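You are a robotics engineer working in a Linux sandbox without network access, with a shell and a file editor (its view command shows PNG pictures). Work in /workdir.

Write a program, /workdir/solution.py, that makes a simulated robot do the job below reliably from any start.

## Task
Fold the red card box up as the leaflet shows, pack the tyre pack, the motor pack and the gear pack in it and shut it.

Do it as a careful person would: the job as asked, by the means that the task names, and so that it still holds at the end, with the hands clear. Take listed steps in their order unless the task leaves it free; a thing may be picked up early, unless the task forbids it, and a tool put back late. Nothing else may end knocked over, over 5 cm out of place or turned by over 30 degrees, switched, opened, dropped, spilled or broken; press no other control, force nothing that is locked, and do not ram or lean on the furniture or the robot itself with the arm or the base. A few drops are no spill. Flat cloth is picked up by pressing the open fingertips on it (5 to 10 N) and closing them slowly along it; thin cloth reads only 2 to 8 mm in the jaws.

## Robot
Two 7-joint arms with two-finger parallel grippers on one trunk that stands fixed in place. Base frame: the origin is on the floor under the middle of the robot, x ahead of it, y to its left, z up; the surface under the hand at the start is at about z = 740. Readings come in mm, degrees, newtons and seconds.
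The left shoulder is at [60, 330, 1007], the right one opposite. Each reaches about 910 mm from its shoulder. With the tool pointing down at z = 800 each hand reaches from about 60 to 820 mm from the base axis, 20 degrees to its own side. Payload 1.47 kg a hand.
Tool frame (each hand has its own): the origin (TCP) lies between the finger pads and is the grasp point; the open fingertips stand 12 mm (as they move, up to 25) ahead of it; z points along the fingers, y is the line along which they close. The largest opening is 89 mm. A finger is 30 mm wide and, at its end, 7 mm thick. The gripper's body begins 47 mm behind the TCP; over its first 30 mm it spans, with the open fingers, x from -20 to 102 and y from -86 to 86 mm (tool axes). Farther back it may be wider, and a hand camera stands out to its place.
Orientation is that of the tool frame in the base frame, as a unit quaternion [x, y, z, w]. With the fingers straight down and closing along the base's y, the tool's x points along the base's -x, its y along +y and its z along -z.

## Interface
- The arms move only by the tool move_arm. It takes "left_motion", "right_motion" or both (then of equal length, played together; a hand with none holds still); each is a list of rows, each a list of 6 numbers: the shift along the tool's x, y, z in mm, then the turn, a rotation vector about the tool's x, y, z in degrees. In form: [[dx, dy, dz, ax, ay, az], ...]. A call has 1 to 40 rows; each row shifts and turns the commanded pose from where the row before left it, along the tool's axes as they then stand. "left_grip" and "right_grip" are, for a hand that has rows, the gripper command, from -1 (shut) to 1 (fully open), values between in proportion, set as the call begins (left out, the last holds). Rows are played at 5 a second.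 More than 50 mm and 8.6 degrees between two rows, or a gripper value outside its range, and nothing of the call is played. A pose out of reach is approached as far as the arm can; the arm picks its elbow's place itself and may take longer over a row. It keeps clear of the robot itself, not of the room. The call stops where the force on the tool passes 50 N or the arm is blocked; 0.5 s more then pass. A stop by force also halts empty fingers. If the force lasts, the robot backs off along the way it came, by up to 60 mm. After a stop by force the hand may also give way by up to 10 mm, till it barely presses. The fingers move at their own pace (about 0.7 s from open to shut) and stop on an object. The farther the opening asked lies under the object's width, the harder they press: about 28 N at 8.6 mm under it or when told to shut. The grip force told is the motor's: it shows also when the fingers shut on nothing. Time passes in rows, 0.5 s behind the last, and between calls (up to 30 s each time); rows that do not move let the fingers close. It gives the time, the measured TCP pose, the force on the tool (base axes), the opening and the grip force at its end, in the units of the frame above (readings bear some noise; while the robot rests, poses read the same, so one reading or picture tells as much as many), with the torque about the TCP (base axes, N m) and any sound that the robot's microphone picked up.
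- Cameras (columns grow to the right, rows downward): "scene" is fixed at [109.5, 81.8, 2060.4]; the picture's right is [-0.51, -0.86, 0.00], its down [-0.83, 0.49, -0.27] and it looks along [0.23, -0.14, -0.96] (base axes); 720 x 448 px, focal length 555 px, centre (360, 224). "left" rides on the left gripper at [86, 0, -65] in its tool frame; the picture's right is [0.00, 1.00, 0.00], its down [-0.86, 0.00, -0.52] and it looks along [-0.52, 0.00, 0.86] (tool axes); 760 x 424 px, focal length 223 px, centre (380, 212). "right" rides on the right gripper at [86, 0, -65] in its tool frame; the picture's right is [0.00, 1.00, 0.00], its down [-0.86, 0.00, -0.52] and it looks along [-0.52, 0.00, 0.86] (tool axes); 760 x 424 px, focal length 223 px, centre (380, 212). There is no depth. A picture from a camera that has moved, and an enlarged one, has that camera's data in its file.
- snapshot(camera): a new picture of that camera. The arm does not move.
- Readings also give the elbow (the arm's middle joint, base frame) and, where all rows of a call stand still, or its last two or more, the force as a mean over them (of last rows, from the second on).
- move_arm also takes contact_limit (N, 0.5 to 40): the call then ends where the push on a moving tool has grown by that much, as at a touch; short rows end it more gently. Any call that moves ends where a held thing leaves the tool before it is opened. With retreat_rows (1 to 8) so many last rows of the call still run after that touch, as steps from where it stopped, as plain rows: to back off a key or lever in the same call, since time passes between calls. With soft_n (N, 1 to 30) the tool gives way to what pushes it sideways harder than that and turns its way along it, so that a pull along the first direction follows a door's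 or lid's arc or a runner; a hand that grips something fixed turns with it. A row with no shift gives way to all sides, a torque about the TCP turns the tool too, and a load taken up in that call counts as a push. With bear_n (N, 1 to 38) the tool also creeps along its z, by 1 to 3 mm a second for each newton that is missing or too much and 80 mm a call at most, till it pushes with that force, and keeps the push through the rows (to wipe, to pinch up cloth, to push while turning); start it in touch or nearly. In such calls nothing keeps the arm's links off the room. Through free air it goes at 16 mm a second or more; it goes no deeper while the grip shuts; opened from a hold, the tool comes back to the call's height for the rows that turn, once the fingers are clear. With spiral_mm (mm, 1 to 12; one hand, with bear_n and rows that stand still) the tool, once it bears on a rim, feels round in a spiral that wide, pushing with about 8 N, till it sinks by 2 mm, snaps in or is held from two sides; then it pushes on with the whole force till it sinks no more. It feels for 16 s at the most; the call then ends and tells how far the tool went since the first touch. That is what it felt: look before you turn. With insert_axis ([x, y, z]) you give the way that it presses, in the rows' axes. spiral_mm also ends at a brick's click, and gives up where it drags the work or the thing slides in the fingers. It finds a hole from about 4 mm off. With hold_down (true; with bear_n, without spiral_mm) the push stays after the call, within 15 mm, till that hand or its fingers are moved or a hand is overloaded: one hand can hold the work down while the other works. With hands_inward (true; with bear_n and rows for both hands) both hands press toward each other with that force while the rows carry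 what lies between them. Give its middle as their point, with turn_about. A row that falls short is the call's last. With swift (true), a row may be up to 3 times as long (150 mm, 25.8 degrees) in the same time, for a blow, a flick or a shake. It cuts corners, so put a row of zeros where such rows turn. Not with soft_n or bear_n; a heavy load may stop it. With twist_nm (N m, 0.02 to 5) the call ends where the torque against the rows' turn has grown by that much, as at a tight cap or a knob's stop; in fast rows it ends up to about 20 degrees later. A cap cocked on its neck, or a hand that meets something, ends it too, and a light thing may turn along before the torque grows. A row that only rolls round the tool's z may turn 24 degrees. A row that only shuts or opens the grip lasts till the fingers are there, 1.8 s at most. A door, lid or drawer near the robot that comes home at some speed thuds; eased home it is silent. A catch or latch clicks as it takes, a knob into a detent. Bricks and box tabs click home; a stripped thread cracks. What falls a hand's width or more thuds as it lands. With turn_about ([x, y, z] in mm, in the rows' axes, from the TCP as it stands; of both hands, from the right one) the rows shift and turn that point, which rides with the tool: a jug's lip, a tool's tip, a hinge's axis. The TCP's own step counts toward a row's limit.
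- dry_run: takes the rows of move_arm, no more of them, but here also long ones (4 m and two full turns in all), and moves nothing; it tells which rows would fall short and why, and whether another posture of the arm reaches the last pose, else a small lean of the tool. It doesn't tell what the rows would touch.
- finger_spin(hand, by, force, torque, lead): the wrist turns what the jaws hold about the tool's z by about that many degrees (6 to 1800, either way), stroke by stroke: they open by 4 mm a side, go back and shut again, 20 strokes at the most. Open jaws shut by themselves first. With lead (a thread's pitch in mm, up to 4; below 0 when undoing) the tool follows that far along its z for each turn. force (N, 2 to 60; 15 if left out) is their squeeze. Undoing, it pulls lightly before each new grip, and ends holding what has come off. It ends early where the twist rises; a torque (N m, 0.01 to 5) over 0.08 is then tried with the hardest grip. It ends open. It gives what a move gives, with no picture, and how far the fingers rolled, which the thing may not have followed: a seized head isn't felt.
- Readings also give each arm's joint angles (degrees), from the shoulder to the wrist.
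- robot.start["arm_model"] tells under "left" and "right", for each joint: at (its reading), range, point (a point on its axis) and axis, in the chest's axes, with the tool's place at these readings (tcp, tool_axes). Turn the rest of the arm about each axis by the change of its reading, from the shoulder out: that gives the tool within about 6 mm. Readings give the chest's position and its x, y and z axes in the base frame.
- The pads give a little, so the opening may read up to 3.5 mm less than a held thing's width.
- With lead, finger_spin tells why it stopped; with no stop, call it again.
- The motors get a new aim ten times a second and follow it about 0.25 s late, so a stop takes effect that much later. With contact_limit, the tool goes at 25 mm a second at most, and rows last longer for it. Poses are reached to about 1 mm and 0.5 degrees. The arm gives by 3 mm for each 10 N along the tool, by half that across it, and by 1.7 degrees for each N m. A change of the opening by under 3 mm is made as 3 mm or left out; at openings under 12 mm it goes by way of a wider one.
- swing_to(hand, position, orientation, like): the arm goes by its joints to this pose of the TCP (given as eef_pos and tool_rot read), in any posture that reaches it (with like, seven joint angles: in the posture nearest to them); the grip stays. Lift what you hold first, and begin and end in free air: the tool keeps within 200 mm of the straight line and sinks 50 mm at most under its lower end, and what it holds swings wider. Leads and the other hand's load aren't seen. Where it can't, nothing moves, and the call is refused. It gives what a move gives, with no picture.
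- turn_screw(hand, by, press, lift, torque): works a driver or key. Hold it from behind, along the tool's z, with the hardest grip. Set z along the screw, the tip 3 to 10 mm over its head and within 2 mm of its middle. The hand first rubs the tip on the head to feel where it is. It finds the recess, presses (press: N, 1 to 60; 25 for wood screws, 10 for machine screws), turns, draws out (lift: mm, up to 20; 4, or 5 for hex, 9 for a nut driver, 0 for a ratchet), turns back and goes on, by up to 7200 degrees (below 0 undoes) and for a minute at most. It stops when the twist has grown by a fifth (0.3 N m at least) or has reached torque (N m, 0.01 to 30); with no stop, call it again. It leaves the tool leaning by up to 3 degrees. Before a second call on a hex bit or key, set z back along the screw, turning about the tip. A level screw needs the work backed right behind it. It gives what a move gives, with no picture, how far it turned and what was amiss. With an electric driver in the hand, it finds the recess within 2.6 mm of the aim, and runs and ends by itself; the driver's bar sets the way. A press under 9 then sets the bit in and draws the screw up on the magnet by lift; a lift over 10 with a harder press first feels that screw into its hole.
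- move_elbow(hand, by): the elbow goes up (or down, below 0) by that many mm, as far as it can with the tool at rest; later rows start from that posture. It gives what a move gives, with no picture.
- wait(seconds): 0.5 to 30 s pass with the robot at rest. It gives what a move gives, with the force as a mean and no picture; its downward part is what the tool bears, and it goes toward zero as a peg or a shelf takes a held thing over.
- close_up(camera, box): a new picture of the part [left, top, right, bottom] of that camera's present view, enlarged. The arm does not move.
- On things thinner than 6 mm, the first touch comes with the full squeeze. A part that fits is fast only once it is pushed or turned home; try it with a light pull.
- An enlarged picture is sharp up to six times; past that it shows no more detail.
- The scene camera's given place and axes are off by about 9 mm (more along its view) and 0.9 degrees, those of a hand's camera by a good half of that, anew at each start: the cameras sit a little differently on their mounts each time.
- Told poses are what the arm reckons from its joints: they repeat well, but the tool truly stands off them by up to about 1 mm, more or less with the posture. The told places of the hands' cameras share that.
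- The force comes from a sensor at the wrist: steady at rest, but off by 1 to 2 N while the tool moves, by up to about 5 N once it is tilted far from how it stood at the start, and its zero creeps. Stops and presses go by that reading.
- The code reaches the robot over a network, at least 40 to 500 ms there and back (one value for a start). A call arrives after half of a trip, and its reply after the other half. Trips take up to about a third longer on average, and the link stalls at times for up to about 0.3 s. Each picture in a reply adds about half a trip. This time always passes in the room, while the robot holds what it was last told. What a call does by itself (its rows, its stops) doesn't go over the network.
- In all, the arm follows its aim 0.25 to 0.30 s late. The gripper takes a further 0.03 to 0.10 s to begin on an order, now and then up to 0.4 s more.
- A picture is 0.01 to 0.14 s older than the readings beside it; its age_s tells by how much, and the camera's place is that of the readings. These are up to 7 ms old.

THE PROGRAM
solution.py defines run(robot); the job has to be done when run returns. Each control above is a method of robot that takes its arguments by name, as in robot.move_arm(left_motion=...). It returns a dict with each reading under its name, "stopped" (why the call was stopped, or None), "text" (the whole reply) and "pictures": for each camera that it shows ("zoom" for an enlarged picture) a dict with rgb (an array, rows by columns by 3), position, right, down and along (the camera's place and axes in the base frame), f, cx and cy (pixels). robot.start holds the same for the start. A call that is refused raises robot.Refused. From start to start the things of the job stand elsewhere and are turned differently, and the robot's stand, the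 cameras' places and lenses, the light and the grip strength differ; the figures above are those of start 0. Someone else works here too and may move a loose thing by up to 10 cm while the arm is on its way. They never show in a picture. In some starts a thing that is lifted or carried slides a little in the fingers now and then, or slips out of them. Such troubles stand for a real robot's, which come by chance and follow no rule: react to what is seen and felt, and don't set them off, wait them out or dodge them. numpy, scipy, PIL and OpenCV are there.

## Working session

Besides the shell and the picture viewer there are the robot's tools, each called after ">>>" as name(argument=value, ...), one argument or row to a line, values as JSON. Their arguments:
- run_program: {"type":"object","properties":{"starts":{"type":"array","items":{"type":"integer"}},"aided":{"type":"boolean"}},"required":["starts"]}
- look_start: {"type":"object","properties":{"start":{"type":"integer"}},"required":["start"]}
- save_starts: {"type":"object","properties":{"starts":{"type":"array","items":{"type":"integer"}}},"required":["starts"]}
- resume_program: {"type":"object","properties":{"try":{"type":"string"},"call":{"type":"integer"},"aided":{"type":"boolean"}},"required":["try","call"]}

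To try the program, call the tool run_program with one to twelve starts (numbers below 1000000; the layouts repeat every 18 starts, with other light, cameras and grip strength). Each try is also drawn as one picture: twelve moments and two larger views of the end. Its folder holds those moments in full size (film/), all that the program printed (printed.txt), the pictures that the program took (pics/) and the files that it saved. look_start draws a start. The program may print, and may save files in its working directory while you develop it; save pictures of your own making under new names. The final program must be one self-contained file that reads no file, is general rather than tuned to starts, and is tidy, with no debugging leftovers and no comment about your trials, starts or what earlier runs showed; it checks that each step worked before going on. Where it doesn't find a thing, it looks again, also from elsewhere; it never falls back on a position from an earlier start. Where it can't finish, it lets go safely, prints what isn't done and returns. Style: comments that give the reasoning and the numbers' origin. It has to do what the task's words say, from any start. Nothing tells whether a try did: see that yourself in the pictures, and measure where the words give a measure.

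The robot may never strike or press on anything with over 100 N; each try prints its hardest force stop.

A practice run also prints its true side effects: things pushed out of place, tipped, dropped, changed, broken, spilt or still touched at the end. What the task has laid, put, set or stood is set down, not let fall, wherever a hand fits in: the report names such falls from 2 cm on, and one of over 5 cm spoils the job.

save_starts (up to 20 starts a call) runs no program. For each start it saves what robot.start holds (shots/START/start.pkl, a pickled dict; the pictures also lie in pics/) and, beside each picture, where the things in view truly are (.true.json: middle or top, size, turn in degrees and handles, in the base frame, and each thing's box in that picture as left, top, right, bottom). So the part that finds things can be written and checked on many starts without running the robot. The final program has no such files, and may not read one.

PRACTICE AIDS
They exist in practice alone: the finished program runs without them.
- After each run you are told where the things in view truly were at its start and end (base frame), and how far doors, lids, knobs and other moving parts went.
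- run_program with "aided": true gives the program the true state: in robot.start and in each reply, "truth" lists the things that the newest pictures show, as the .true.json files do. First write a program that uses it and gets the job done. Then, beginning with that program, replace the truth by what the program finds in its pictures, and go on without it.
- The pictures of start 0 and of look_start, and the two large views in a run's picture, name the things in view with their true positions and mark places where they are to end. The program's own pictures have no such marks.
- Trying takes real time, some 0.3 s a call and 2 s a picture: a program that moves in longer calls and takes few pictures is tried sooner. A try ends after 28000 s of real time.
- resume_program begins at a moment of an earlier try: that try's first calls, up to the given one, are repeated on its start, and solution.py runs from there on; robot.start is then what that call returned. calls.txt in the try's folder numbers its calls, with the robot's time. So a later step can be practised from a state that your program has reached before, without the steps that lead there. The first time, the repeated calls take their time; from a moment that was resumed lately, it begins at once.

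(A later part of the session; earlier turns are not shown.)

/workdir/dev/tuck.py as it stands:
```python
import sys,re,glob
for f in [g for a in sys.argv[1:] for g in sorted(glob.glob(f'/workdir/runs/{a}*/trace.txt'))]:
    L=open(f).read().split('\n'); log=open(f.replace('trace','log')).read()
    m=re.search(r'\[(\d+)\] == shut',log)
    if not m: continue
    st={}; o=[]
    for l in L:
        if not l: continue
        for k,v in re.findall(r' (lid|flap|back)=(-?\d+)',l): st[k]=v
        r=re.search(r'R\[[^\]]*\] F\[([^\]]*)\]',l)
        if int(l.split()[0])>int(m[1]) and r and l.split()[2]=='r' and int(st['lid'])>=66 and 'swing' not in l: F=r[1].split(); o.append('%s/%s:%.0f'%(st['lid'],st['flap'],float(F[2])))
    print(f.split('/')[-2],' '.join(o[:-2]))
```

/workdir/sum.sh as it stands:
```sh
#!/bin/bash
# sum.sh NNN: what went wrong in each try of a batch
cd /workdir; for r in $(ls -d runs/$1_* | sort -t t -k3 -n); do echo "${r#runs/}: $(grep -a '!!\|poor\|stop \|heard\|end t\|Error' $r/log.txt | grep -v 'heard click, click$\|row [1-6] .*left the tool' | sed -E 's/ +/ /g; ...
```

>>> run_program(
  starts=[66,68,69,57,71,58,55,56],
  aided=true,
)

```text
start 66: the program ran to its end; ended at 1015 s after 506 calls; force stops 0; side effects: none; picture: runs/055_start66/film.png
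truly, at the start (base frame, mm): red card box middle [455.0, 74.0, 741.0], turned 133.0 degrees; tyre pack middle [393.0, -196.0, 751.0], turned -173.0 degrees; red card box inside top [453.0, 72.0, 743.0], turned 133.0 degrees; motor pack middle [335.0, 266.0, 752.0], turned 13.0 degrees; gear pack middle [371.0, 335.0, 750.0], turned -58.0 degrees; red card box left side middle [528.0, -5.0, 741.0], turned to 0.0 degrees (shut 90.0, open 0.0); red card box left back ear middle [468.0, -60.0, 741.0], turned to 0.0 degrees (shut 90.0, open 0.0); red card box back wall middle [395.0, 17.0, 741.0], turned to -0.0 degrees (shut 90.0, open 0.0); red card box left lid wing middle [403.0, -108.0, 741.0], turned to 0.0 degrees (shut 90.0, open 0.0); red card box left front ear middle [589.0, 53.0, 741.0], turned to -0.0 degrees (shut 90.0, open 0.0); scrap tray middle [420.0, 450.0, 751.0], turned -93.0 degrees; red card box right front ear middle [443.0, 209.0, 741.0], turned to -0.0 degrees (shut 90.0, open 0.0); red card box lid middle [338.0, -35.0, 741.0], turned to -0.0 degrees (shut 90.0, open 0.0); red card box front wall middle [515.0, 130.0, 741.0], turned to -0.0 degrees (shut 90.0, open 0.0); red card box wall top middle [532.0, 146.0, 741.0], turned to -0.0 degrees (shut 90.0, open 0.0); red card box inner wall middle [549.0, 162.0, 741.0], turned to 0.0 degrees (shut 90.0, open 0.0)
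truly, at the end (base frame, mm): red card box middle [374.0, 2.0, 741.0], turned -90.0 degrees; tyre pack middle [374.0, -42.0, 754.0], turned 180.0 degrees; red card box inside top [375.0, 2.0, 743.0], turned -90.0 degrees; motor pack middle [375.0, 8.0, 755.0], turned 0.0 degrees; gear pack middle [376.0, 48.0, 753.0], turned 0.0 degrees; red card box left side middle [374.0, 88.0, 762.0], turned to 89.0 degrees (shut 90.0, open 0.0); red card box left lid wing middle [379.0, 82.0, 768.0], turned to 95.6 degrees (shut 90.0, open 0.0); red card box right side middle [373.0, -85.0, 762.0], turned to 90.2 degrees (shut 90.0, open 0.0); red card box right lid wing middle [378.0, -79.0, 768.0], turned to 95.7 degrees (shut 90.0, open 0.0); red card box left back ear middle [433.0, 65.0, 762.0], turned to 89.2 degrees (shut 90.0, open 0.0); red card box right back ear middle [432.0, -62.0, 762.0], turned to 89.3 degrees (shut 90.0, open 0.0); red card box wall top middle [315.0, 2.0, 783.0], turned to 81.3 degrees (shut 90.0, open 0.0)
truly, parts that move: red card box left side turns from 90 (shut) to 0 (open) degrees: 0 at the start, 0 to 145.8 on the way, 89 at the end; red card box left back ear turns from 90 (shut) to 0 (open) degrees: 0 at the start, -27.4 to 145 on the way, 89.2 at the end; red card box back wall turns from 90 (shut) to 0 (open) degrees: -0 at the start, -0.5 to 90.6 on the way, 86.9 at the end; red card box left lid wing turns from 90 (shut) to 0 (open) degrees: 0 at the start, 0 to 161.8 on the way, 95.6 at the end; red card box left front ear turns from 90 (shut) to 0 (open) degrees: -0 at the start, -27.5 to 144.5 on the way, 89.5 at the end; red card box right front ear turns from 90 (shut) to 0 (open) degrees: -0 at the start, -31.5 to 145.3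 on the way, 89.5 at the end; red card box lid turns from 90 (shut) to 0 (open) degrees: -0 at the start, -0.1 to 92.8 on the way, 92.8 at the end; red card box front wall turns from 90 (shut) to 0 (open) degrees: -0 at the start, -0 to 90.8 on the way, 89.3 at the end

start 68: the program ran to its end; ended at 1066 s after 529 calls; force stops 0; side effects: none; picture: runs/055_start68/film.png
truly, at the start (base frame, mm): red card box middle [496.0, 78.0, 741.0], turned 162.0 degrees; tyre pack middle [427.0, -243.0, 751.0], turned -99.0 degrees; red card box inside top [495.0, 77.0, 743.0], turned 162.0 degrees; motor pack middle [312.0, 118.0, 752.0], turned 168.0 degrees; gear pack middle [399.0, 260.0, 750.0], turned 99.0 degrees; red card box right lid wing middle [354.0, -46.0, 741.0], turned to 0.0 degrees (shut 90.0, open 0.0); red card box right front ear middle [420.0, 191.0, 741.0], turned to -0.0 degrees (shut 90.0, open 0.0); red card box lid middle [447.0, -73.0, 741.0], turned to -0.0 degrees (shut 90.0, open 0.0); red card box lid flap middle [424.0, -142.0, 741.0], turned to 0.0 degrees (shut 90.0, open 0.0); red card box right back ear middle [369.0, 34.0, 741.0], turned to 0.0 degrees (shut 90.0, open 0.0); red card box back wall middle [470.0, 0.0, 741.0], turned to -0.0 degrees (shut 90.0, open 0.0); red card box right side middle [394.0, 111.0, 741.0], turned to 0.0 degrees (shut 90.0, open 0.0); red card box inner wall middle [536.0, 201.0, 741.0], turned to 0.0 degrees (shut 90.0, open 0.0); red card box wall top middle [528.0, 179.0, 741.0], turned to -0.0 degrees (shut 90.0, open 0.0); scrap tray middle [470.0, 400.0, 751.0], turned -93.0 degrees; red card box left lid wing middle [538.0, -106.0, 741.0], turned to 0.0 degrees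 (shut 90.0, open 0.0)
truly, at the end (base frame, mm): red card box middle [374.0, 1.0, 741.0], turned -91.0 degrees; tyre pack middle [375.0, -41.0, 754.0], turned 179.0 degrees; red card box inside top [375.0, 1.0, 743.0], turned -91.0 degrees; motor pack middle [375.0, 6.0, 755.0], turned 179.0 degrees; gear pack middle [375.0, 50.0, 753.0], turned 180.0 degrees; scrap tray middle [470.0, 400.0, 751.0], turned -93.0 degrees; red card box left side middle [375.0, 88.0, 762.0], turned to 89.0 degrees (shut 90.0, open 0.0); red card box left lid wing middle [379.0, 82.0, 768.0], turned to 94.3 degrees (shut 90.0, open 0.0); red card box right side middle [373.0, -85.0, 762.0], turned to 90.2 degrees (shut 90.0, open 0.0); red card box right lid wing middle [378.0, -79.0, 768.0], turned to 95.5 degrees (shut 90.0, open 0.0); red card box left back ear middle [433.0, 64.0, 762.0], turned to 89.2 degrees (shut 90.0, open 0.0); red card box right back ear middle [432.0, -62.0, 762.0], turned to 89.3 degrees (shut 90.0, open 0.0); red card box wall top middle [315.0, 2.0, 783.0], turned to 82.0 degrees (shut 90.0, open 0.0)
truly, parts that move: red card box right lid wing turns from 90 (shut) to 0 (open) degrees: 0 at the start, 0 to 161.5 on the way, 95.5 at the end; red card box right front ear turns from 90 (shut) to 0 (open) degrees: -0 at the start, -31.8 to 144.6 on the way, 89.5 at the end; red card box lid turns from 90 (shut) to 0 (open) degrees: -0 at the start, -0.1 to 92.7 on the way, 92.7 at the end; red card box lid flap turns from 90 (shut) to 0 (open) degrees: 0 at the start, 0 to 100.1 on the way, 85.8 at the end; red card box right back ear turns from 90 (shut) to 0 (open) degrees: 0 at the start, -31.8 to 144.9 on the way, 89.3 at the end; red card box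 back wall turns from 90 (shut) to 0 (open) degrees: -0 at the start, -0.4 to 90.6 on the way, 86.9 at the end; red card box right side turns from 90 (shut) to 0 (open) degrees: 0 at the start, 0 to 147.3 on the way, 90.2 at the end; red card box inner wall turns from 90 (shut) to 0 (open) degrees: 0 at the start, 0 to 108.1 on the way, 97.7 at the end

start 69: the program ran to its end; ended at 1071 s after 503 calls; force stops 0; side effects: none; picture: runs/055_start69/film.png
truly, at the start (base frame, mm): red card box middle [429.0, 132.0, 741.0], turned -100.0 degrees; tyre pack middle [466.0, -50.0, 751.0], turned 159.0 degrees; red card box inside top [430.0, 132.0, 743.0], turned -100.0 degrees; motor pack middle [707.0, 341.0, 752.0], turned 97.0 degrees; gear pack middle [558.0, 383.0, 750.0], turned -94.0 degrees; red card box right back ear middle [490.0, 12.0, 741.0], turned to 0.0 degrees (shut 90.0, open 0.0); red card box right side middle [410.0, 26.0, 741.0], turned to 0.0 degrees (shut 90.0, open 0.0); scrap tray middle [520.0, 500.0, 751.0], turned -93.0 degrees; red card box right lid wing middle [571.0, 8.0, 741.0], turned to 0.0 degrees (shut 90.0, open 0.0); red card box back wall middle [510.0, 117.0, 741.0], turned to -0.0 degrees (shut 90.0, open 0.0); red thumb nut middle [540.0, 637.0, 791.0], turned -90.0 degrees; red card box right front ear middle [327.0, 41.0, 741.0], turned to -0.0 degrees (shut 90.0, open 0.0); red card box lid middle [585.0, 104.0, 741.0], turned to -0.0 degrees (shut 90.0, open 0.0); red card box front wall middle [348.0, 146.0, 741.0], turned to -0.0 degrees (shut 90.0, open 0.0); red card box wall top middle [324.0, 151.0, 741.0], turned to -0.0 degrees (shut 90.0, open 0.0); red card box left side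 middle [447.0, 237.0, 741.0], turned to 0.0 degrees (shut 90.0, open 0.0)
truly, at the end (base frame, mm): red card box middle [386.0, 1.0, 741.0], turned -90.0 degrees; tyre pack middle [387.0, -40.0, 754.0], turned 179.0 degrees; red card box inside top [388.0, 1.0, 743.0], turned -90.0 degrees; motor pack middle [387.0, 8.0, 755.0], turned 179.0 degrees; gear pack middle [388.0, 50.0, 753.0], turned 179.0 degrees; scrap tray middle [520.0, 500.0, 751.0], turned -93.0 degrees; red card box left side middle [387.0, 88.0, 762.0], turned to 89.1 degrees (shut 90.0, open 0.0); red card box left lid wing middle [391.0, 82.0, 768.0], turned to 94.3 degrees (shut 90.0, open 0.0); red card box right side middle [386.0, -85.0, 762.0], turned to 90.1 degrees (shut 90.0, open 0.0); red card box right lid wing middle [390.0, -79.0, 768.0], turned to 96.3 degrees (shut 90.0, open 0.0); red thumb nut middle [540.0, 637.0, 791.0], turned -90.0 degrees; red card box left back ear middle [445.0, 64.0, 762.0], turned to 89.2 degrees (shut 90.0, open 0.0); red card box right back ear middle [444.0, -62.0, 762.0], turned to 89.3 degrees (shut 90.0, open 0.0); red card box wall top middle [328.0, 2.0, 783.0], turned to 81.0 degrees (shut 90.0, open 0.0)
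truly, parts that move: red card box right back ear turns from 90 (shut) to 0 (open) degrees: 0 at the start, -42.7 to 144.6 on the way, 89.3 at the end; red card box right side turns from 90 (shut) to 0 (open) degrees: 0 at the start, 0 to 149.9 on the way, 90.1 at the end; red card box right lid wing turns from 90 (shut) to 0 (open) degrees: 0 at the start, 0 to 162.5 on the way, 96.3 at the end; red card box back wall turns from 90 (shut) to 0 (open) degrees: -0 at the start, -0.5 to 90.6 on the way, 86.9 at the end; red card box right front ear turns from 90 (shut) to 0 (open) degrees: -0 at the start, -42.7 to 144.9 on the way, 89.5 at the end; red card box lid turns from 90 (shut) to 0 (open) degrees: -0 at the start, -0.2 to 92.8 on the way, 92.8 at the end; red card box front wall turns from 90 (shut) to 0 (open) degrees: -0 at the start, -0 to 90.7 on the way, 89.3 at the end; red card box wall top turns from 90 (shut) to 0 (open) degrees: -0 at the start, -0 to 98.5 on the way, 81 at the end

start 57: the program ran to its end; ended at 1026 s after 504 calls; force stops 0; side effects: none; picture: runs/055_start57/film.png
truly, at the start (base frame, mm): red card box middle [477.0, 2.0, 741.0], turned -108.0 degrees; tyre pack middle [437.0, -171.0, 751.0], turned -48.0 degrees; red card box inside top [478.0, 1.0, 743.0], turned -108.0 degrees; motor pack middle [554.0, 227.0, 752.0], turned 178.0 degrees; gear pack middle [640.0, 161.0, 750.0], turned 169.0 degrees; red card box right side middle [443.0, -100.0, 741.0], turned to 0.0 degrees (shut 90.0, open 0.0); red card box right back ear middle [520.0, -125.0, 741.0], turned to 0.0 degrees (shut 90.0, open 0.0); red card box right front ear middle [363.0, -73.0, 741.0], turned to -0.0 degrees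 (shut 90.0, open 0.0); red card box right lid wing middle [599.0, -141.0, 741.0], turned to 0.0 degrees (shut 90.0, open 0.0); red card box left front ear middle [431.0, 130.0, 741.0], turned to -0.0 degrees (shut 90.0, open 0.0); red card box back wall middle [555.0, -24.0, 741.0], turned to -0.0 degrees (shut 90.0, open 0.0); red card box front wall middle [399.0, 28.0, 741.0], turned to -0.0 degrees (shut 90.0, open 0.0); red card box wall top middle [376.0, 35.0, 741.0], turned to -0.0 degrees (shut 90.0, open 0.0); red card box inner wall middle [354.0, 43.0, 741.0], turned to -0.0 degrees (shut 90.0, open 0.0); red card box lid middle [628.0, -48.0, 741.0], turned to -0.0 degrees (shut 90.0, open 0.0); red card box left side middle [511.0, 104.0, 741.0], turned to 0.0 degrees (shut 90.0, open 0.0)
truly, at the end (base frame, mm): red card box middle [433.0, 0.0, 741.0], turned -90.0 degrees; tyre pack middle [435.0, -43.0, 754.0], turned -180.0 degrees; red card box inside top [434.0, 0.0, 743.0], turned -90.0 degrees; motor pack middle [435.0, 5.0, 755.0], turned 180.0 degrees; gear pack middle [434.0, 49.0, 753.0], turned 180.0 degrees; scrap tray middle [570.0, 400.0, 751.0], turned -93.0 degrees; red card box right side middle [432.0, -86.0, 762.0], turned to 90.4 degrees (shut 90.0, open 0.0); red card box left side middle [433.0, 87.0, 762.0], turned to 89.0 degrees (shut 90.0, open 0.0); red card box right lid wing middle [437.0, -81.0, 768.0], turned to 95.2 degrees (shut 90.0, open 0.0); red card box left lid wing middle [437.0, 81.0, 768.0], turned to 94.9 degrees (shut 90.0, open 0.0); red card box left back ear middle [491.0, 63.0, 762.0], turned to 89.2 degrees (shut 90.0, open 0.0); red card box right back ear middle [491.0, -63.0, 762.0], turned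 to 89.3 degrees (shut 90.0, open 0.0)
truly, parts that move: red card box right side turns from 90 (shut) to 0 (open) degrees: 0 at the start, 0 to 150.4 on the way, 90.4 at the end; red card box right back ear turns from 90 (shut) to 0 (open) degrees: 0 at the start, -44.6 to 144.7 on the way, 89.3 at the end; red card box right front ear turns from 90 (shut) to 0 (open) degrees: -0 at the start, -44.6 to 144.7 on the way, 89.5 at the end; red card box right lid wing turns from 90 (shut) to 0 (open) degrees: 0 at the start, 0 to 160.7 on the way, 95.2 at the end; red card box left front ear turns from 90 (shut) to 0 (open) degrees: -0 at the start, -27.9 to 145 on the way, 89.5 at the end; red card box back wall turns from 90 (shut) to 0 (open) degrees: -0 at the start, -0.5 to 90.6 on the way, 86.9 at the end; red card box front wall turns from 90 (shut) to 0 (open) degrees: -0 at the start, -0 to 90.9 on the way, 89.4 at the end; red card box wall top turns from 90 (shut) to 0 (open) degrees: -0 at the start, -0 to 98.6 on the way, 81.9 at the end

start 71: the program ran to its end; ended at 998 s after 514 calls; force stops 0; side effects: none; picture: runs/055_start71/film.png
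truly, at the start (base frame, mm): red card box middle [405.0, -90.0, 741.0], turned -115.0 degrees; tyre pack middle [376.0, -281.0, 751.0], turned -95.0 degrees; red card box inside top [407.0, -90.0, 743.0], turned -115.0 degrees; motor pack middle [420.0, 146.0, 752.0], turned -23.0 degrees; gear pack middle [509.0, 209.0, 750.0], turned 57.0 degrees; red card box left front ear middle [374.0, 43.0, 741.0], turned to -0.0 degrees (shut 90.0, open 0.0); red card box left side middle [450.0, 8.0, 741.0], turned to 0.0 degrees (shut 90.0, open 0.0); red card box right back ear middle [434.0, -221.0, 741.0], turned to 0.0 degrees (shut 90.0, open 0.0); red card box right side middle [360.0, -187.0, 741.0], turned to 0.0 degrees (shut 90.0, open 0.0); scrap tray middle [420.0, 350.0, 751.0], turned -93.0 degrees; red card box right lid wing middle [511.0, -246.0, 741.0], turned to 0.0 degrees (shut 90.0, open 0.0); red card box back wall middle [480.0, -124.0, 741.0], turned to -0.0 degrees (shut 90.0, open 0.0); red card box left back ear middle [524.0, -27.0, 741.0], turned to 0.0 degrees (shut 90.0, open 0.0); red card box right front ear middle [284.0, -151.0, 741.0], turned to -0.0 degrees (shut 90.0, open 0.0); red card box lid middle [550.0, -156.0, 741.0], turned to -0.0 degrees (shut 90.0, open 0.0); red card box front wall middle [330.0, -55.0, 741.0], turned to -0.0 degrees (shut 90.0, open 0.0)
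truly, at the end (base frame, mm): red card box middle [375.0, 1.0, 741.0], turned -90.0 degrees; tyre pack middle [377.0, -42.0, 754.0], turned 180.0 degrees; red card box inside top [376.0, 1.0, 743.0], turned -90.0 degrees; motor pack middle [377.0, 4.0, 755.0], turned 0.0 degrees; gear pack middle [376.0, 48.0, 753.0], turned 1.0 degrees; red thumb nut middle [440.0, 487.0, 791.0], turned -90.0 degrees; scrap tray middle [420.0, 350.0, 751.0], turned -93.0 degrees; drive gear middle [440.0, 528.0, 764.0], turned -84.0 degrees; gearbox cover middle [440.0, 555.0, 767.0], turned -90.0 degrees; red card box left side middle [375.0, 88.0, 762.0], turned to 89.0 degrees (shut 90.0, open 0.0); red card box left lid wing middle [380.0, 82.0, 768.0], turned to 94.9 degrees (shut 90.0, open 0.0); red card box right side middle [374.0, -85.0, 762.0], turned to 90.2 degrees (shut 90.0, open 0.0); red card box right lid wing middle [379.0, -80.0, 768.0], turned to 93.9 degrees (shut 90.0, open 0.0); leaflet middle [648.0, 555.0, 873.0], turned -90.0 degrees; red card box left back ear middle [433.0, 64.0, 762.0], turned to 89.2 degrees (shut 90.0, open 0.0); red card box right back ear middle [433.0, -62.0, 762.0], turned to 89.3 degrees (shut 90.0, open 0.0)
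truly, parts that move: red card box left front ear turns from 90 (shut) to 0 (open) degrees: -0 at the start, -33.9 to 145.1 on the way, 89.5 at the end; red card box left side turns from 90 (shut) to 0 (open) degrees: 0 at the start, 0 to 147.8 on the way, 89 at the end; red card box right back ear turns from 90 (shut) to 0 (open) degrees: 0 at the start, -45.5 to 145.3 on the way, 89.3 at the end; red card box right side turns from 90 (shut) to 0 (open) degrees: 0 at the start, 0 to 150.6 on the way, 90.2 at the end; red card box right lid wing turns from 90 (shut) to 0 (open) degrees: 0 at the start, 0 to 158.5 on the way, 93.9 at the end; red card box back wall turns from 90 (shut) to 0 (open) degrees: -0 at the start, -0.5 to 90.6 on the way, 86.9 at the end; red card box left back ear turns from 90 (shut) to 0 (open) degrees: 0 at the start, -33.8 to 145.1 on the way, 89.2 at the end; red card box right front ear turns from 90 (shut) to 0 (open) degrees: -0 at the start, -45.5 to 144.7 on the way, 89.5 at the end
packing the motor pack: the fingers missed it

start 58: the program ran to its end; ended at 1034 s after 494 calls; force stops 0; side effects: none; picture: runs/055_start58/film.png
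truly, at the start (base frame, mm): red card box middle [382.0, 140.0, 741.0], turned -132.0 degrees; tyre pack middle [283.0, -54.0, 751.0], turned 31.0 degrees; red card box inside top [384.0, 139.0, 743.0], turned -132.0 degrees; motor pack middle [515.0, 347.0, 752.0], turned 86.0 degrees; gear pack middle [575.0, 270.0, 750.0], turned -158.0 degrees; red thumb nut middle [440.0, 587.0, 791.0], turned -90.0 degrees; scrap tray middle [420.0, 450.0, 751.0], turned -93.0 degrees; drive gear middle [440.0, 628.0, 764.0], turned -84.0 degrees; gearbox cover middle [440.0, 655.0, 767.0], turned -90.0 degrees; red card box right lid wing middle [439.0, -40.0, 741.0], turned to 0.0 degrees (shut 90.0, open 0.0); red card box right back ear middle [373.0, 6.0, 741.0], turned to 0.0 degrees (shut 90.0, open 0.0); leaflet middle [649.0, 655.0, 873.0], turned -90.0 degrees; red card box right side middle [311.0, 60.0, 741.0], turned to 0.0 degrees (shut 90.0, open 0.0); red card box lid middle [502.0, 34.0, 741.0], turned to -0.0 degrees (shut 90.0, open 0.0); red card box back wall middle [444.0, 85.0, 741.0], turned to -0.0 degrees (shut 90.0, open 0.0); red card box left front ear middle [390.0, 276.0, 741.0], turned to -0.0 degrees (shut 90.0, open 0.0)
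truly, at the end (base frame, mm): red card box middle [362.0, 1.0, 741.0], turned -90.0 degrees; tyre pack middle [361.0, -42.0, 754.0], turned -1.0 degrees; red card box inside top [363.0, 1.0, 743.0], turned -90.0 degrees; motor pack middle [362.0, 9.0, 755.0], turned 178.0 degrees; gear pack middle [364.0, 50.0, 753.0], turned 180.0 degrees; scrap tray middle [420.0, 450.0, 751.0], turned -93.0 degrees; red thumb nut middle [440.0, 587.0, 791.0], turned -90.0 degrees; drive gear middle [440.0, 628.0, 764.0], turned -84.0 degrees; gearbox cover middle [440.0, 655.0, 767.0], turned -90.0 degrees; red card box left side middle [362.0, 87.0, 762.0], turned to 90.6 degrees (shut 90.0, open 0.0); red card box left lid wing middle [367.0, 81.0, 768.0], turned to 95.1 degrees (shut 90.0, open 0.0); red card box right side middle [361.0, -86.0, 762.0], turned to 90.0 degrees (shut 90.0, open 0.0); red card box right lid wing middle [366.0, -80.0, 768.0], turned to 94.7 degrees (shut 90.0, open 0.0); red card box left back ear middle [420.0, 63.0, 762.0], turned to 89.3 degrees (shut 90.0, open 0.0); red card box right back ear middle [420.0, -63.0, 762.0], turned to 89.3 degrees (shut 90.0, open 0.0)
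truly, parts that move: red card box right lid wing turns from 90 (shut) to 0 (open) degrees: 0 at the start, 0 to 160.2 on the way, 94.7 at the end; red card box right back ear turns from 90 (shut) to 0 (open) degrees: 0 at the start, -27.9 to 145 on the way, 89.3 at the end; red card box right side turns from 90 (shut) to 0 (open) degrees: 0 at the start, 0 to 146.4 on the way, 90 at the end; red card box lid turns from 90 (shut) to 0 (open) degrees: -0 at the start, -0.1 to 92.8 on the way, 92.8 at the end; red card box back wall turns from 90 (shut) to 0 (open) degrees: -0 at the start, -0.5 to 90.6 on the way, 86.9 at the end; red card box left front ear turns from 90 (shut) to 0 (open) degrees: -0 at the start, -45.3 to 144.2 on the way, 89.5 at the end; red card box inner wall turns from 90 (shut) to 0 (open) degrees: 0 at the start, 0 to 108.2 on the way, 97.3 at the end; red card box wall top turns from 90 (shut) to 0 (open) degrees: -0 at the start, -0 to 98.7 on the way, 81.6 at the end

start 55: the program ran to its end; ended at 1008 s after 513 calls; force stops 0; side effects: none; picture: runs/055_start55/film.png
truly, at the start (base frame, mm): red card box middle [492.0, -14.0, 741.0], turned -101.0 degrees; tyre pack middle [447.0, -247.0, 751.0], turned -96.0 degrees; red card box inside top [494.0, -14.0, 743.0], turned -101.0 degrees; motor pack middle [497.0, 215.0, 752.0], turned 42.0 degrees; gear pack middle [674.0, 125.0, 750.0], turned 139.0 degrees; red card box right back ear middle [551.0, -135.0, 741.0], turned to 0.0 degrees (shut 90.0, open 0.0); red card box right lid wing middle [632.0, -141.0, 741.0], turned to 0.0 degrees (shut 90.0, open 0.0); red card box right side middle [471.0, -119.0, 741.0], turned to 0.0 degrees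 (shut 90.0, open 0.0); red card box left front ear middle [430.0, 107.0, 741.0], turned to -0.0 degrees (shut 90.0, open 0.0); scrap tray middle [520.0, 400.0, 751.0], turned -93.0 degrees; red card box left side middle [513.0, 91.0, 741.0], turned to 0.0 degrees (shut 90.0, open 0.0); red card box back wall middle [573.0, -30.0, 741.0], turned to -0.0 degrees (shut 90.0, open 0.0); red card box lid middle [648.0, -45.0, 741.0], turned to -0.0 degrees (shut 90.0, open 0.0); red card box right front ear middle [389.0, -102.0, 741.0], turned to -0.0 degrees (shut 90.0, open 0.0); red card box left back ear middle [593.0, 75.0, 741.0], turned to 0.0 degrees (shut 90.0, open 0.0); red card box lid flap middle [719.0, -59.0, 741.0], turned to 0.0 degrees (shut 90.0, open 0.0)
truly, at the end (base frame, mm): red card box middle [387.0, 2.0, 741.0], turned -90.0 degrees; tyre pack middle [388.0, -40.0, 754.0], turned 180.0 degrees; red card box inside top [388.0, 2.0, 743.0], turned -90.0 degrees; motor pack middle [389.0, 7.0, 755.0], turned -4.0 degrees; gear pack middle [390.0, 53.0, 753.0], turned 179.0 degrees; scrap tray middle [520.0, 400.0, 751.0], turned -93.0 degrees; red thumb nut middle [540.0, 537.0, 791.0], turned -90.0 degrees; drive gear middle [540.0, 578.0, 764.0], turned -84.0 degrees; gearbox cover middle [540.0, 605.0, 767.0], turned -90.0 degrees; red card box left side middle [387.0, 89.0, 762.0], turned to 89.8 degrees (shut 90.0, open 0.0); red card box left lid wing middle [392.0, 83.0, 768.0], turned to 96.1 degrees (shut 90.0, open 0.0); red card box right side middle [386.0, -84.0, 762.0], turned to 90.1 degrees (shut 90.0, open 0.0); red card box right lid wing middle [391.0, -79.0, 768.0], turned to 93.0 degrees (shut 90.0, open 0.0); red card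 box left back ear middle [445.0, 65.0, 762.0], turned to 89.3 degrees (shut 90.0, open 0.0); red card box right back ear middle [445.0, -61.0, 762.0], turned to 89.3 degrees (shut 90.0, open 0.0); red card box wall top middle [328.0, 3.0, 783.0], turned to 81.7 degrees (shut 90.0, open 0.0)
truly, parts that move: red card box right back ear turns from 90 (shut) to 0 (open) degrees: 0 at the start, -30.1 to 145.1 on the way, 89.3 at the end; red card box right lid wing turns from 90 (shut) to 0 (open) degrees: 0 at the start, 0 to 157.1 on the way, 93 at the end; red card box right side turns from 90 (shut) to 0 (open) degrees: 0 at the start, 0 to 147 on the way, 90.1 at the end; red card box left front ear turns from 90 (shut) to 0 (open) degrees: -0 at the start, -45.2 to 144.4 on the way, 89.5 at the end; red card box left side turns from 90 (shut) to 0 (open) degrees: 0 at the start, 0 to 150.5 on the way, 89.8 at the end; red card box back wall turns from 90 (shut) to 0 (open) degrees: -0 at the start, -0.5 to 90.6 on the way, 86.9 at the end; red card box lid turns from 90 (shut) to 0 (open) degrees: -0 at the start, -0.1 to 92.9 on the way, 92.9 at the end; red card box right front ear turns from 90 (shut) to 0 (open) degrees: -0 at the start, -30.2 to 145.7 on the way, 89.5 at the end
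packing the motor pack: it slipped out of the fingers

start 56: the program ran to its end; ended at 1069 s after 536 calls; force stops 0; side effects: none; picture: runs/055_start56/film.png
truly, at the start (base frame, mm): red card box middle [350.0, 23.0, 741.0], turned -51.0 degrees; tyre pack middle [430.0, -174.0, 751.0], turned -137.0 degrees; red card box inside top [351.0, 24.0, 743.0], turned -51.0 degrees; motor pack middle [514.0, 294.0, 752.0], turned 91.0 degrees; gear pack middle [280.0, 208.0, 750.0], turned -172.0 degrees; red card box right side middle [416.0, -60.0, 741.0], turned to 0.0 degrees (shut 90.0, open 0.0); red card box right front ear middle [351.0, -113.0, 741.0], turned to -0.0 degrees (shut 90.0, open 0.0); red card box right back ear middle [480.0, -9.0, 741.0], turned to 0.0 degrees (shut 90.0, open 0.0); red card box left lid wing middle [416.0, 200.0, 741.0], turned to 0.0 degrees (shut 90.0, open 0.0); red card box lid flap middle [531.0, 168.0, 741.0], turned to 0.0 degrees (shut 90.0, open 0.0); red card box lid middle [474.0, 123.0, 741.0], turned to -0.0 degrees (shut 90.0, open 0.0); red card box front wall middle [285.0, -28.0, 741.0], turned to -0.0 degrees (shut 90.0, open 0.0); red card box left back ear middle [347.0, 158.0, 741.0], turned to 0.0 degrees (shut 90.0, open 0.0); red card box wall top middle [267.0, -43.0, 741.0], turned to -0.0 degrees (shut 90.0, open 0.0); red card box right lid wing middle [537.0, 48.0, 741.0], turned to 0.0 degrees (shut 90.0, open 0.0); scrap tray middle [420.0, 400.0, 751.0], turned -93.0 degrees
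truly, at the end (base frame, mm): red card box middle [374.0, 3.0, 741.0], turned -90.0 degrees; tyre pack middle [376.0, -37.0, 754.0], turned 179.0 degrees; red card box inside top [375.0, 3.0, 743.0], turned -90.0 degrees; motor pack middle [376.0, 9.0, 755.0], turned 177.0 degrees; gear pack middle [377.0, 54.0, 753.0], turned 179.0 degrees; scrap tray middle [420.0, 400.0, 751.0], turned -93.0 degrees; red card box left side middle [374.0, 90.0, 762.0], turned to 89.9 degrees (shut 90.0, open 0.0); red card box left lid wing middle [379.0, 83.0, 768.0], turned to 96.9 degrees (shut 90.0, open 0.0); red card box right side middle [373.0, -83.0, 762.0], turned to 90.1 degrees (shut 90.0, open 0.0); red card box right lid wing middle [378.0, -77.0, 768.0], turned to 95.9 degrees (shut 90.0, open 0.0); red card box left back ear middle [432.0, 66.0, 762.0], turned to 89.3 degrees (shut 90.0, open 0.0); red card box right back ear middle [432.0, -60.0, 762.0], turned to 89.3 degrees (shut 90.0, open 0.0); leaflet middle [649.0, 605.0, 873.0], turned -90.0 degrees; red card box wall top middle [315.0, 3.0, 783.0], turned to 81.7 degrees (shut 90.0, open 0.0); red card box lid middle [381.0, 3.0, 783.0], turned to 92.8 degrees (shut 90.0, open 0.0)
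truly, parts that move: red card box right side turns from 90 (shut) to 0 (open) degrees: 0 at the start, 0 to 146.3 on the way, 90.1 at the end; red card box right front ear turns from 90 (shut) to 0 (open) degrees: -0 at the start, -27.9 to 145.4 on the way, 89.5 at the end; red card box right back ear turns from 90 (shut) to 0 (open) degrees: 0 at the start, -27.9 to 145.1 on the way, 89.3 at the end; red card box left lid wing turns from 90 (shut) to 0 (open) degrees: 0 at the start, 0 to 163.8 on the way, 96.9 at the end; red card box lid flap turns from 90 (shut) to 0 (open) degrees: 0 at the start, 0 to 101.2 on the way, 86.3 at the end; red card box lid turns from 90 (shut) to 0 (open) degrees: -0 at the start, -0.1 to 92.8 on the way, 92.8 at the end; red card box front wall turns from 90 (shut) to 0 (open) degrees: -0 at the start, -0 to 90.7 on the way, 89.3 at the end; red card box left back ear turns from 90 (shut) to 0 (open) degrees: 0 at the start, -50.2 to 144.9 on the way, 89.3 at the end
packing the motor pack: the fingers missed it
packing the motor pack: it had to be laid out first
```

```bash
cd /workdir; ./sum.sh 055; python3 dev/tuck.py 055 | cut -c1-200 | head -30
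```

```text
055_start55: [424] !! packing the motor pack: it slipped out of the fingers|[513] end t=1008 FINAL back=87 lid=93 flap=86 fron=89 inne=98|
055_start56: [127] poor fit 0.61 380 -2 270 err [ 0.1 -0.3 -0.1]|[427] !! packing the motor pack: the fingers missed it|[447] !! packing the motor pack: it had to be laid out first|[536] end t=1069 FINAL flap=86 lid=93 fron=89 inne=97 back=87|
055_start57: [504] end t=1026 FINAL back=87 fron=89 inne=97 lid=93 flap=86|
055_start58: [460] poor fit 0.60 367 0 270 err [-1.9 0.4 -0.5]|[494] end t=1034 FINAL lid=93 back=87 inne=97 fron=89 flap=86|
055_start66: [506] end t=1015 FINAL back=87 lid=93 fron=89 inne=98 flap=86|
055_start68: [410] poor fit 0.55 349 -4 269 err [ 0.5 -0.7 0.1]|[495] poor fit 0.58 380 1 270 err [-0.8 1.1 -0.3]|[529] end t=1066 FINAL lid=93 flap=86 back=87 inne=98 fron=89|
055_start69: [503] end t=1071 FINAL back=87 lid=93 fron=89 inne=98 flap=86|
055_start71: [421] !! packing the motor pack: the fingers missed it|[514] end t=998 FINAL back=87 lid=93 fron=89 flap=86 inne=97|
055_start55 67/84:3 70/93:3 70/101:3 74/102:3 76/102:3 78/102:2 80/92:2 83/91:3 93/86:10
055_start56 66/86:3 68/94:3 69/99:3 72/101:2 75/101:2 76/100:2 81/92:2 83/91:1 93/86:9
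055_start57 67/83:2 69/91:2 70/99:2 73/100:2 76/100:1 77/100:1 81/91:0 83/91:2 93/86:9
055_start58 67/95:0 68/101:0 71/102:0 74/102:0 76/102:-0 81/91:-0 83/91:1 93/87:8
055_start66 66/85:2 68/92:2 69/101:2 72/102:2 74/103:1 76/102:1 81/91:0 83/91:2 93/86:9
055_start68 66/82:3 68/91:2 70/99:2 72/100:2 75/100:2 77/100:2 81/91:2 83/91:2 93/86:9
055_start69 66/84:2 69/94:2 70/104:2 73/104:2 76/104:2 77/104:2 80/93:1 83/91:2 93/86:9
055_start71 68/79:2 70/88:2 71/94:2 74/95:1 74/95:6 70/102:2 73/103:1 75/103:1 77/102:1 81/91:1 83/91:1 93/86:7
```

View /workdir/runs/055_start56/film.png

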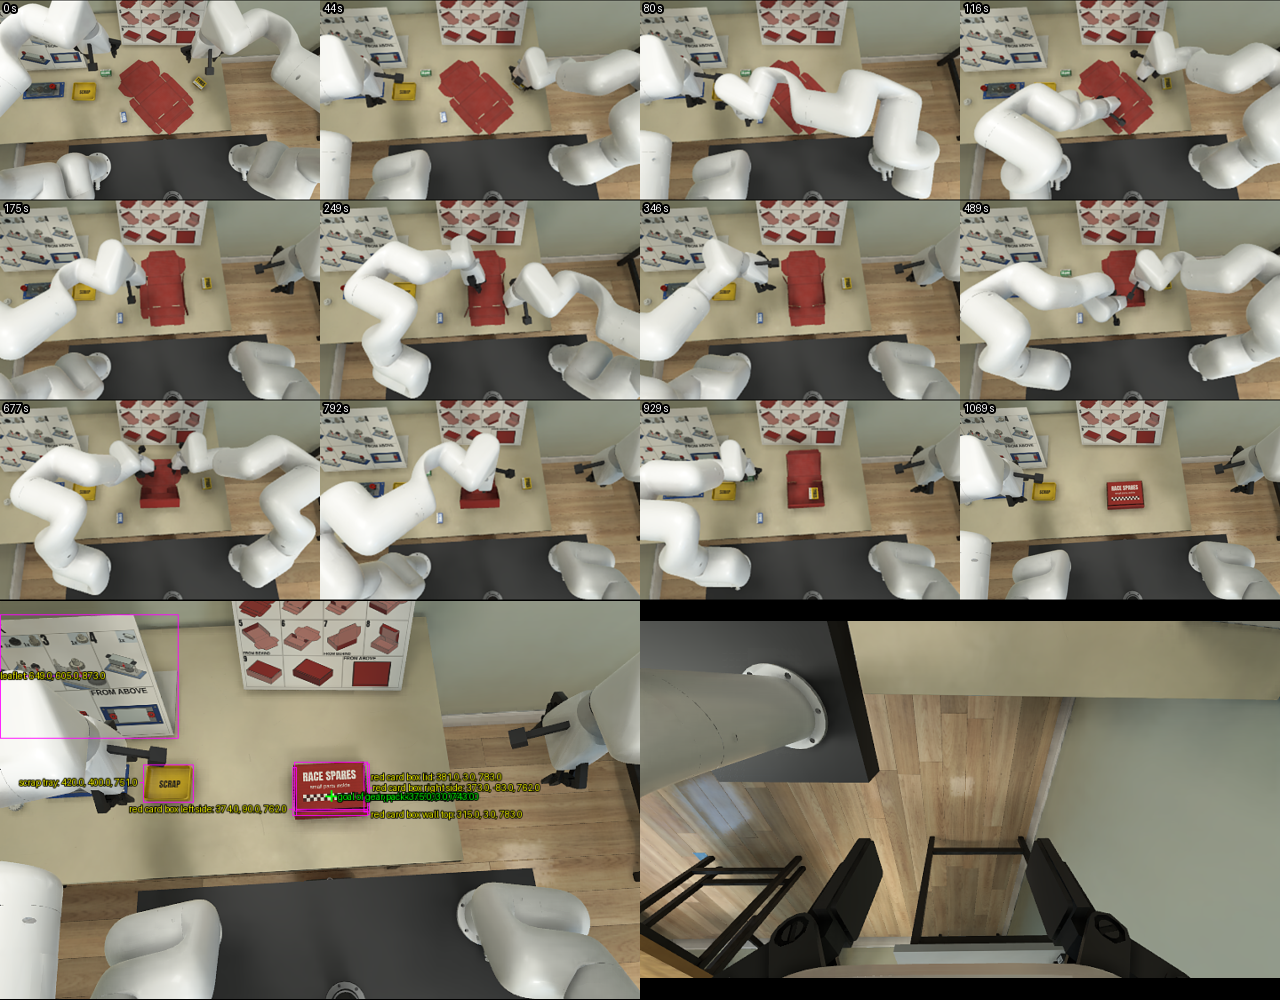

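```bash
cd /workdir; grep -a -B4 -A4 "poor fit" runs/055_start68/log.txt | cut -c1-190; cat runs/055_start*/log.txt | grep -a -o "look q0\.[0-9]*" | sort | uniq -c | head -8;  cat runs/055_start*/log.txt | grep -a -o "recheck q0\.[0-9]*" | sort | uniq -c | head -8; grep -a -A12 "fingers missed" runs/055_start56/log.txt | cut -c1-150
```

```text
[379]   press right [-1.   1.  35.2] z 24.5
[380]   recheck q0.73 349 -3 269 err [0.7 0.8 0.2]
[408]   look q0.79 349 -4 269 err [-0.1  0.2  0.1] floo=41 fron=89 top=80 inne=99 back=0 flap=49 Rsi=91 Rfrea=84(90) Rbaea=86 Rwi=98 Lsi=87 Lfrea=83(90) Lbaea=86 Lwi=95
[408] == stand the box up
[410]     poor fit 0.55 349 -4 269 err [ 0.5 -0.7  0.1]
[410]   recheck q0.55 349 -4 269 err [ 0.5 -0.7  0.1]
[423]   look q0.70 380 0 270 err [ 0.   0.2 -0.1] floo=0 fron=89 top=80 inne=99 back=41 flap=48 Rsi=92 Rfrea=84(90) Rbaea=86 Rwi=96 Lsi=89 Lfrea=79(90) Lbaea=85 Lwi=95
[423] == put the tyre pack in
[429]   took tyre right gap 55.2 [ 426.4 -242.2   82.2] err [-0.6 -0.2  0.2]
--
[475]   took gear left gap 48.0 [380.8 280.5  90.4] err [-1.2  0.5 -0.6]
[486]   put gear [382.   48.4 360.2] true ([382.0, 48.0, 753.0], -180.0, 0)
[492]   look q0.72 381 1 270 err [-0.4  1.1 -0.1] floo=0 fron=89 top=80 inne=99 back=41 flap=48 Rsi=90 Rfrea=84(90) Rbaea=86 Rwi=96 Lsi=88 Lfrea=79(90) Lbaea=84 Lwi=94
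[492] == shut the lid
[495]     poor fit 0.58 380 1 270 err [-0.8  1.1 -0.3]
[495]   recheck q0.58 380 1 270 err [-0.8  1.1 -0.3]
[498]   press right [-1.   0.4 11.7] z 64.8
[529]   look q0.80 373 1 270 err [-1.2 -0.3  0.6] floo=0 fron=89 top=80 inne=99 back=84(87) lid=95 flap=90(86) Rsi=93(90) Rfrea=84(90) Rbaea=86(89) Rwi=96 Lsi=90 Lfrea=79(90) Lbaea=84(89) Lw
[529] end t=1066 FINAL lid=93 flap=86 back=87 inne=98 fron=89
      2 look q0.63
      3 look q0.64
      1 look q0.66
      2 look q0.67
      6 look q0.68
      3 look q0.69
      6 look q0.70
      2 look q0.71
      1 recheck q0.55
      1 recheck q0.58
      1 recheck q0.60
      1 recheck q0.61
      1 recheck q0.62
      2 recheck q0.63
      2 recheck q0.64
      5 recheck q0.66
[427] !! packing the motor pack: the fingers missed it
[434]   look q0.72 381 0 270 err [ 1.  -0.8 -0.1] floo=0 fron=89 top=80 inne=99 back=41 flap=48 Rsi=91 Rfrea=85(90) Rbaea=86 Rwi=96 Lsi=89 Lfrea=85(90
[440]   took motor left gap 30.5 [436.5 293.2 181.2] err [ -0.5  -0.8 -89.8]
[447]   put motor [484. 280.  90.] true ([484.0, 281.0, 752.0], 90.0, 0)
[447] !! packing the motor pack: it had to be laid out first
[453]   look q0.72 381 0 270 err [ 0.8 -0.7 -0.1] floo=0 fron=89 top=80 inne=99 back=41 flap=47 Rsi=90 Rfrea=85(90) Rbaea=86 Rwi=96 Lsi=89 Lfrea=85(90
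[459]   took motor left gap 51.2 [483.4 279.4  94.9] err [-0.6  0.4  2.9]
[470]   put motor [382.9   6.3 359.9] true ([382.0, 7.0, 755.0], 178.0, 0)
[476]   look q0.73 381 0 270 err [ 1.  -0.9 -0.1] floo=0 fron=89 top=80 inne=99 back=41 flap=47 Rsi=91 Rfrea=85(90) Rbaea=86 Rwi=96 Lsi=89 Lfrea=85(90
[476] == put the gear pack in
[482]   took gear right gap 47.9 [277.  223.9   0.8] err [ 0.  -3.1 -0.2]
[493]   put gear [383.1  48.1 359.9] true ([383.0, 51.0, 753.0], 180.0, 0)
[499]   look q0.70 380 0 270 err [ 0.3 -0.6 -0.2] floo=0 fron=89 top=80 inne=99 back=41 flap=47 Rsi=91 Rfrea=85(90) Rbaea=86 Rwi=97 Lsi=90 Lfrea=85(90
```

```bash
cd /workdir; cp -r src /tmp/src_v2; awk 'length>100{print FILENAME":"FNR": "$0}' src/*.py | sed 's/src\///' | cut -c1-140
```

```text
b_model.py:82:                              "yaw": self["yaw"] + part * wrap(goal["yaw"] - self["yaw"]), "floor": floor})
b_vision.py:83:         return np.concatenate([abs(ray @ normal) > 0.15 * norm(ray, axis=1) for ray, normal in rays])
b_vision.py:101:         redness, card, dark = (sample(image, rays) for image in (self.redness, self.card, self.dark))
b_vision.py:176:         scores = cv2.matchTemplate(votes, fill((141, 141), shadows).astype(np.float32), cv2.TM_CCORR)
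d_moves.py:56:             arm.move([edge.pose(length / 2, length + 12), edge.pose(length + 27, length + 12)], step=12)
d_moves.py:72:              + [behind(a, length - 7) for a in (*range(60, angle - 9, 10), angle - 5, angle)], step=10)
e_job.py:60:         for (x, y), arm in product(((400, 200), (520, 220), (330, 260), (450, 60)), self.arms.values()):
e_job.py:142:         spots = [Box(x=x, y=y, yaw=-90) for x, y in product(range(nearest, 520, 6), range(-120, 121, 12))]
e_job.py:162:         taken = [pack.footprint() for pack in (*self.packs.values(), *self.packed) if pack.name != name]
e_job.py:179:         return self.crowding(self.with_room(pack)) > self.crowding(self.with_room(pack.crosswise())) + 3
e_job.py:191:             goals += [Pack(name, x, y, yaw, size) for x, y, _ in GRID[::2, ::2][taken[::2, ::2] == 0]]
e_job.py:221:                 options.append((margin - 0.1 * arm.side * (pack.y + goal.y) - 0.1 * cramped, arm.side, camera))
e_job.py:244:         arm.move([self.pack_grip(pack, camera, 140), self.pack_grip(pack, camera, 45)], gap=span + 20, still=2)
e_job.py:268:         carried = all(not arm.play(arm.split(pose, 25, 8)) and self.holds(arm, pack) for pose in way)
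e_job.py:271:             arm.touch(arm.aim.position[2] - self.pack_grip(pack, camera, floor - 4, lean).position[2], 3)
e_job.py:282:                           np.linspace((start.x, start.y), (end.x, end.y), 12)], 0) & self.obstacles(start.name)
e_job.py:314:             self.pin(self.arms[-worker.side], self.box.frame(side), (-30, 0), holder_camera, (-25, 0), 30)
e_job.py:330:         for side, worker, camera, other in product(SIDE_NAME, self.arms.values(), *[(FRONT, BACK)] * 2):
e_job.py:449:         locked, sprung_back = {"front": 89, "top": 80, "inner": 99}, {"front": 52, "top": 55, "inner": 27}
e_job.py:484:             self.right.move([wall_grip(state, 1, -35, lift=1) for state in rising], step=15, angle=6, holding=True)
e_job.py:489:         self.attempt("folding the back wall", self.right, act, self.TIPPED, lambda: self.box["floor"] > 30)
e_job.py:504:             self.right.move([wall_grip(state, 1, -30, lift=min(1, state["floor"])) for state in states],
e_job.py:508:         self.attempt("standing the box on its floor", self.right, act, self.TIPPED, lambda: self.box["floor"] < 5)
e_job.py:578:         via = frame.point([(np.sign(across) * x, 2, 0) for x in (np.clip(abs(across), 200, 215), 145)])
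e_job.py:590:             if all(self.is_packed(view, name) for view in views) and not self.packs[name].is_too_tall():
e_job.py:655:         self.left.move([self.left.aim.moved(frame.axes @ vec(0, 30, 80)), fence(95, 110), fence(85, 38)], gap=70)
e_job.py:659:             give += 0.7 * (on_flap(lid, flap).position - arm.pose.position)    # the arm yields to 4 or 5 N
e_job.py:664:             if all(goes_freely(on_flap(lid, flap - less)) for lid, less in ((72, 0), (75, 0), (77, 3))):
e_job.py:679:             if self.box["lid"] < 50:    # farther over, it covers the walls by which the box is moved
e_job.py:715:             356, -100, 268, lambda box: self.left.margin(self.behind_lid(box, 35, 0).moved(vec(30, 0, 90))) > 10)
```

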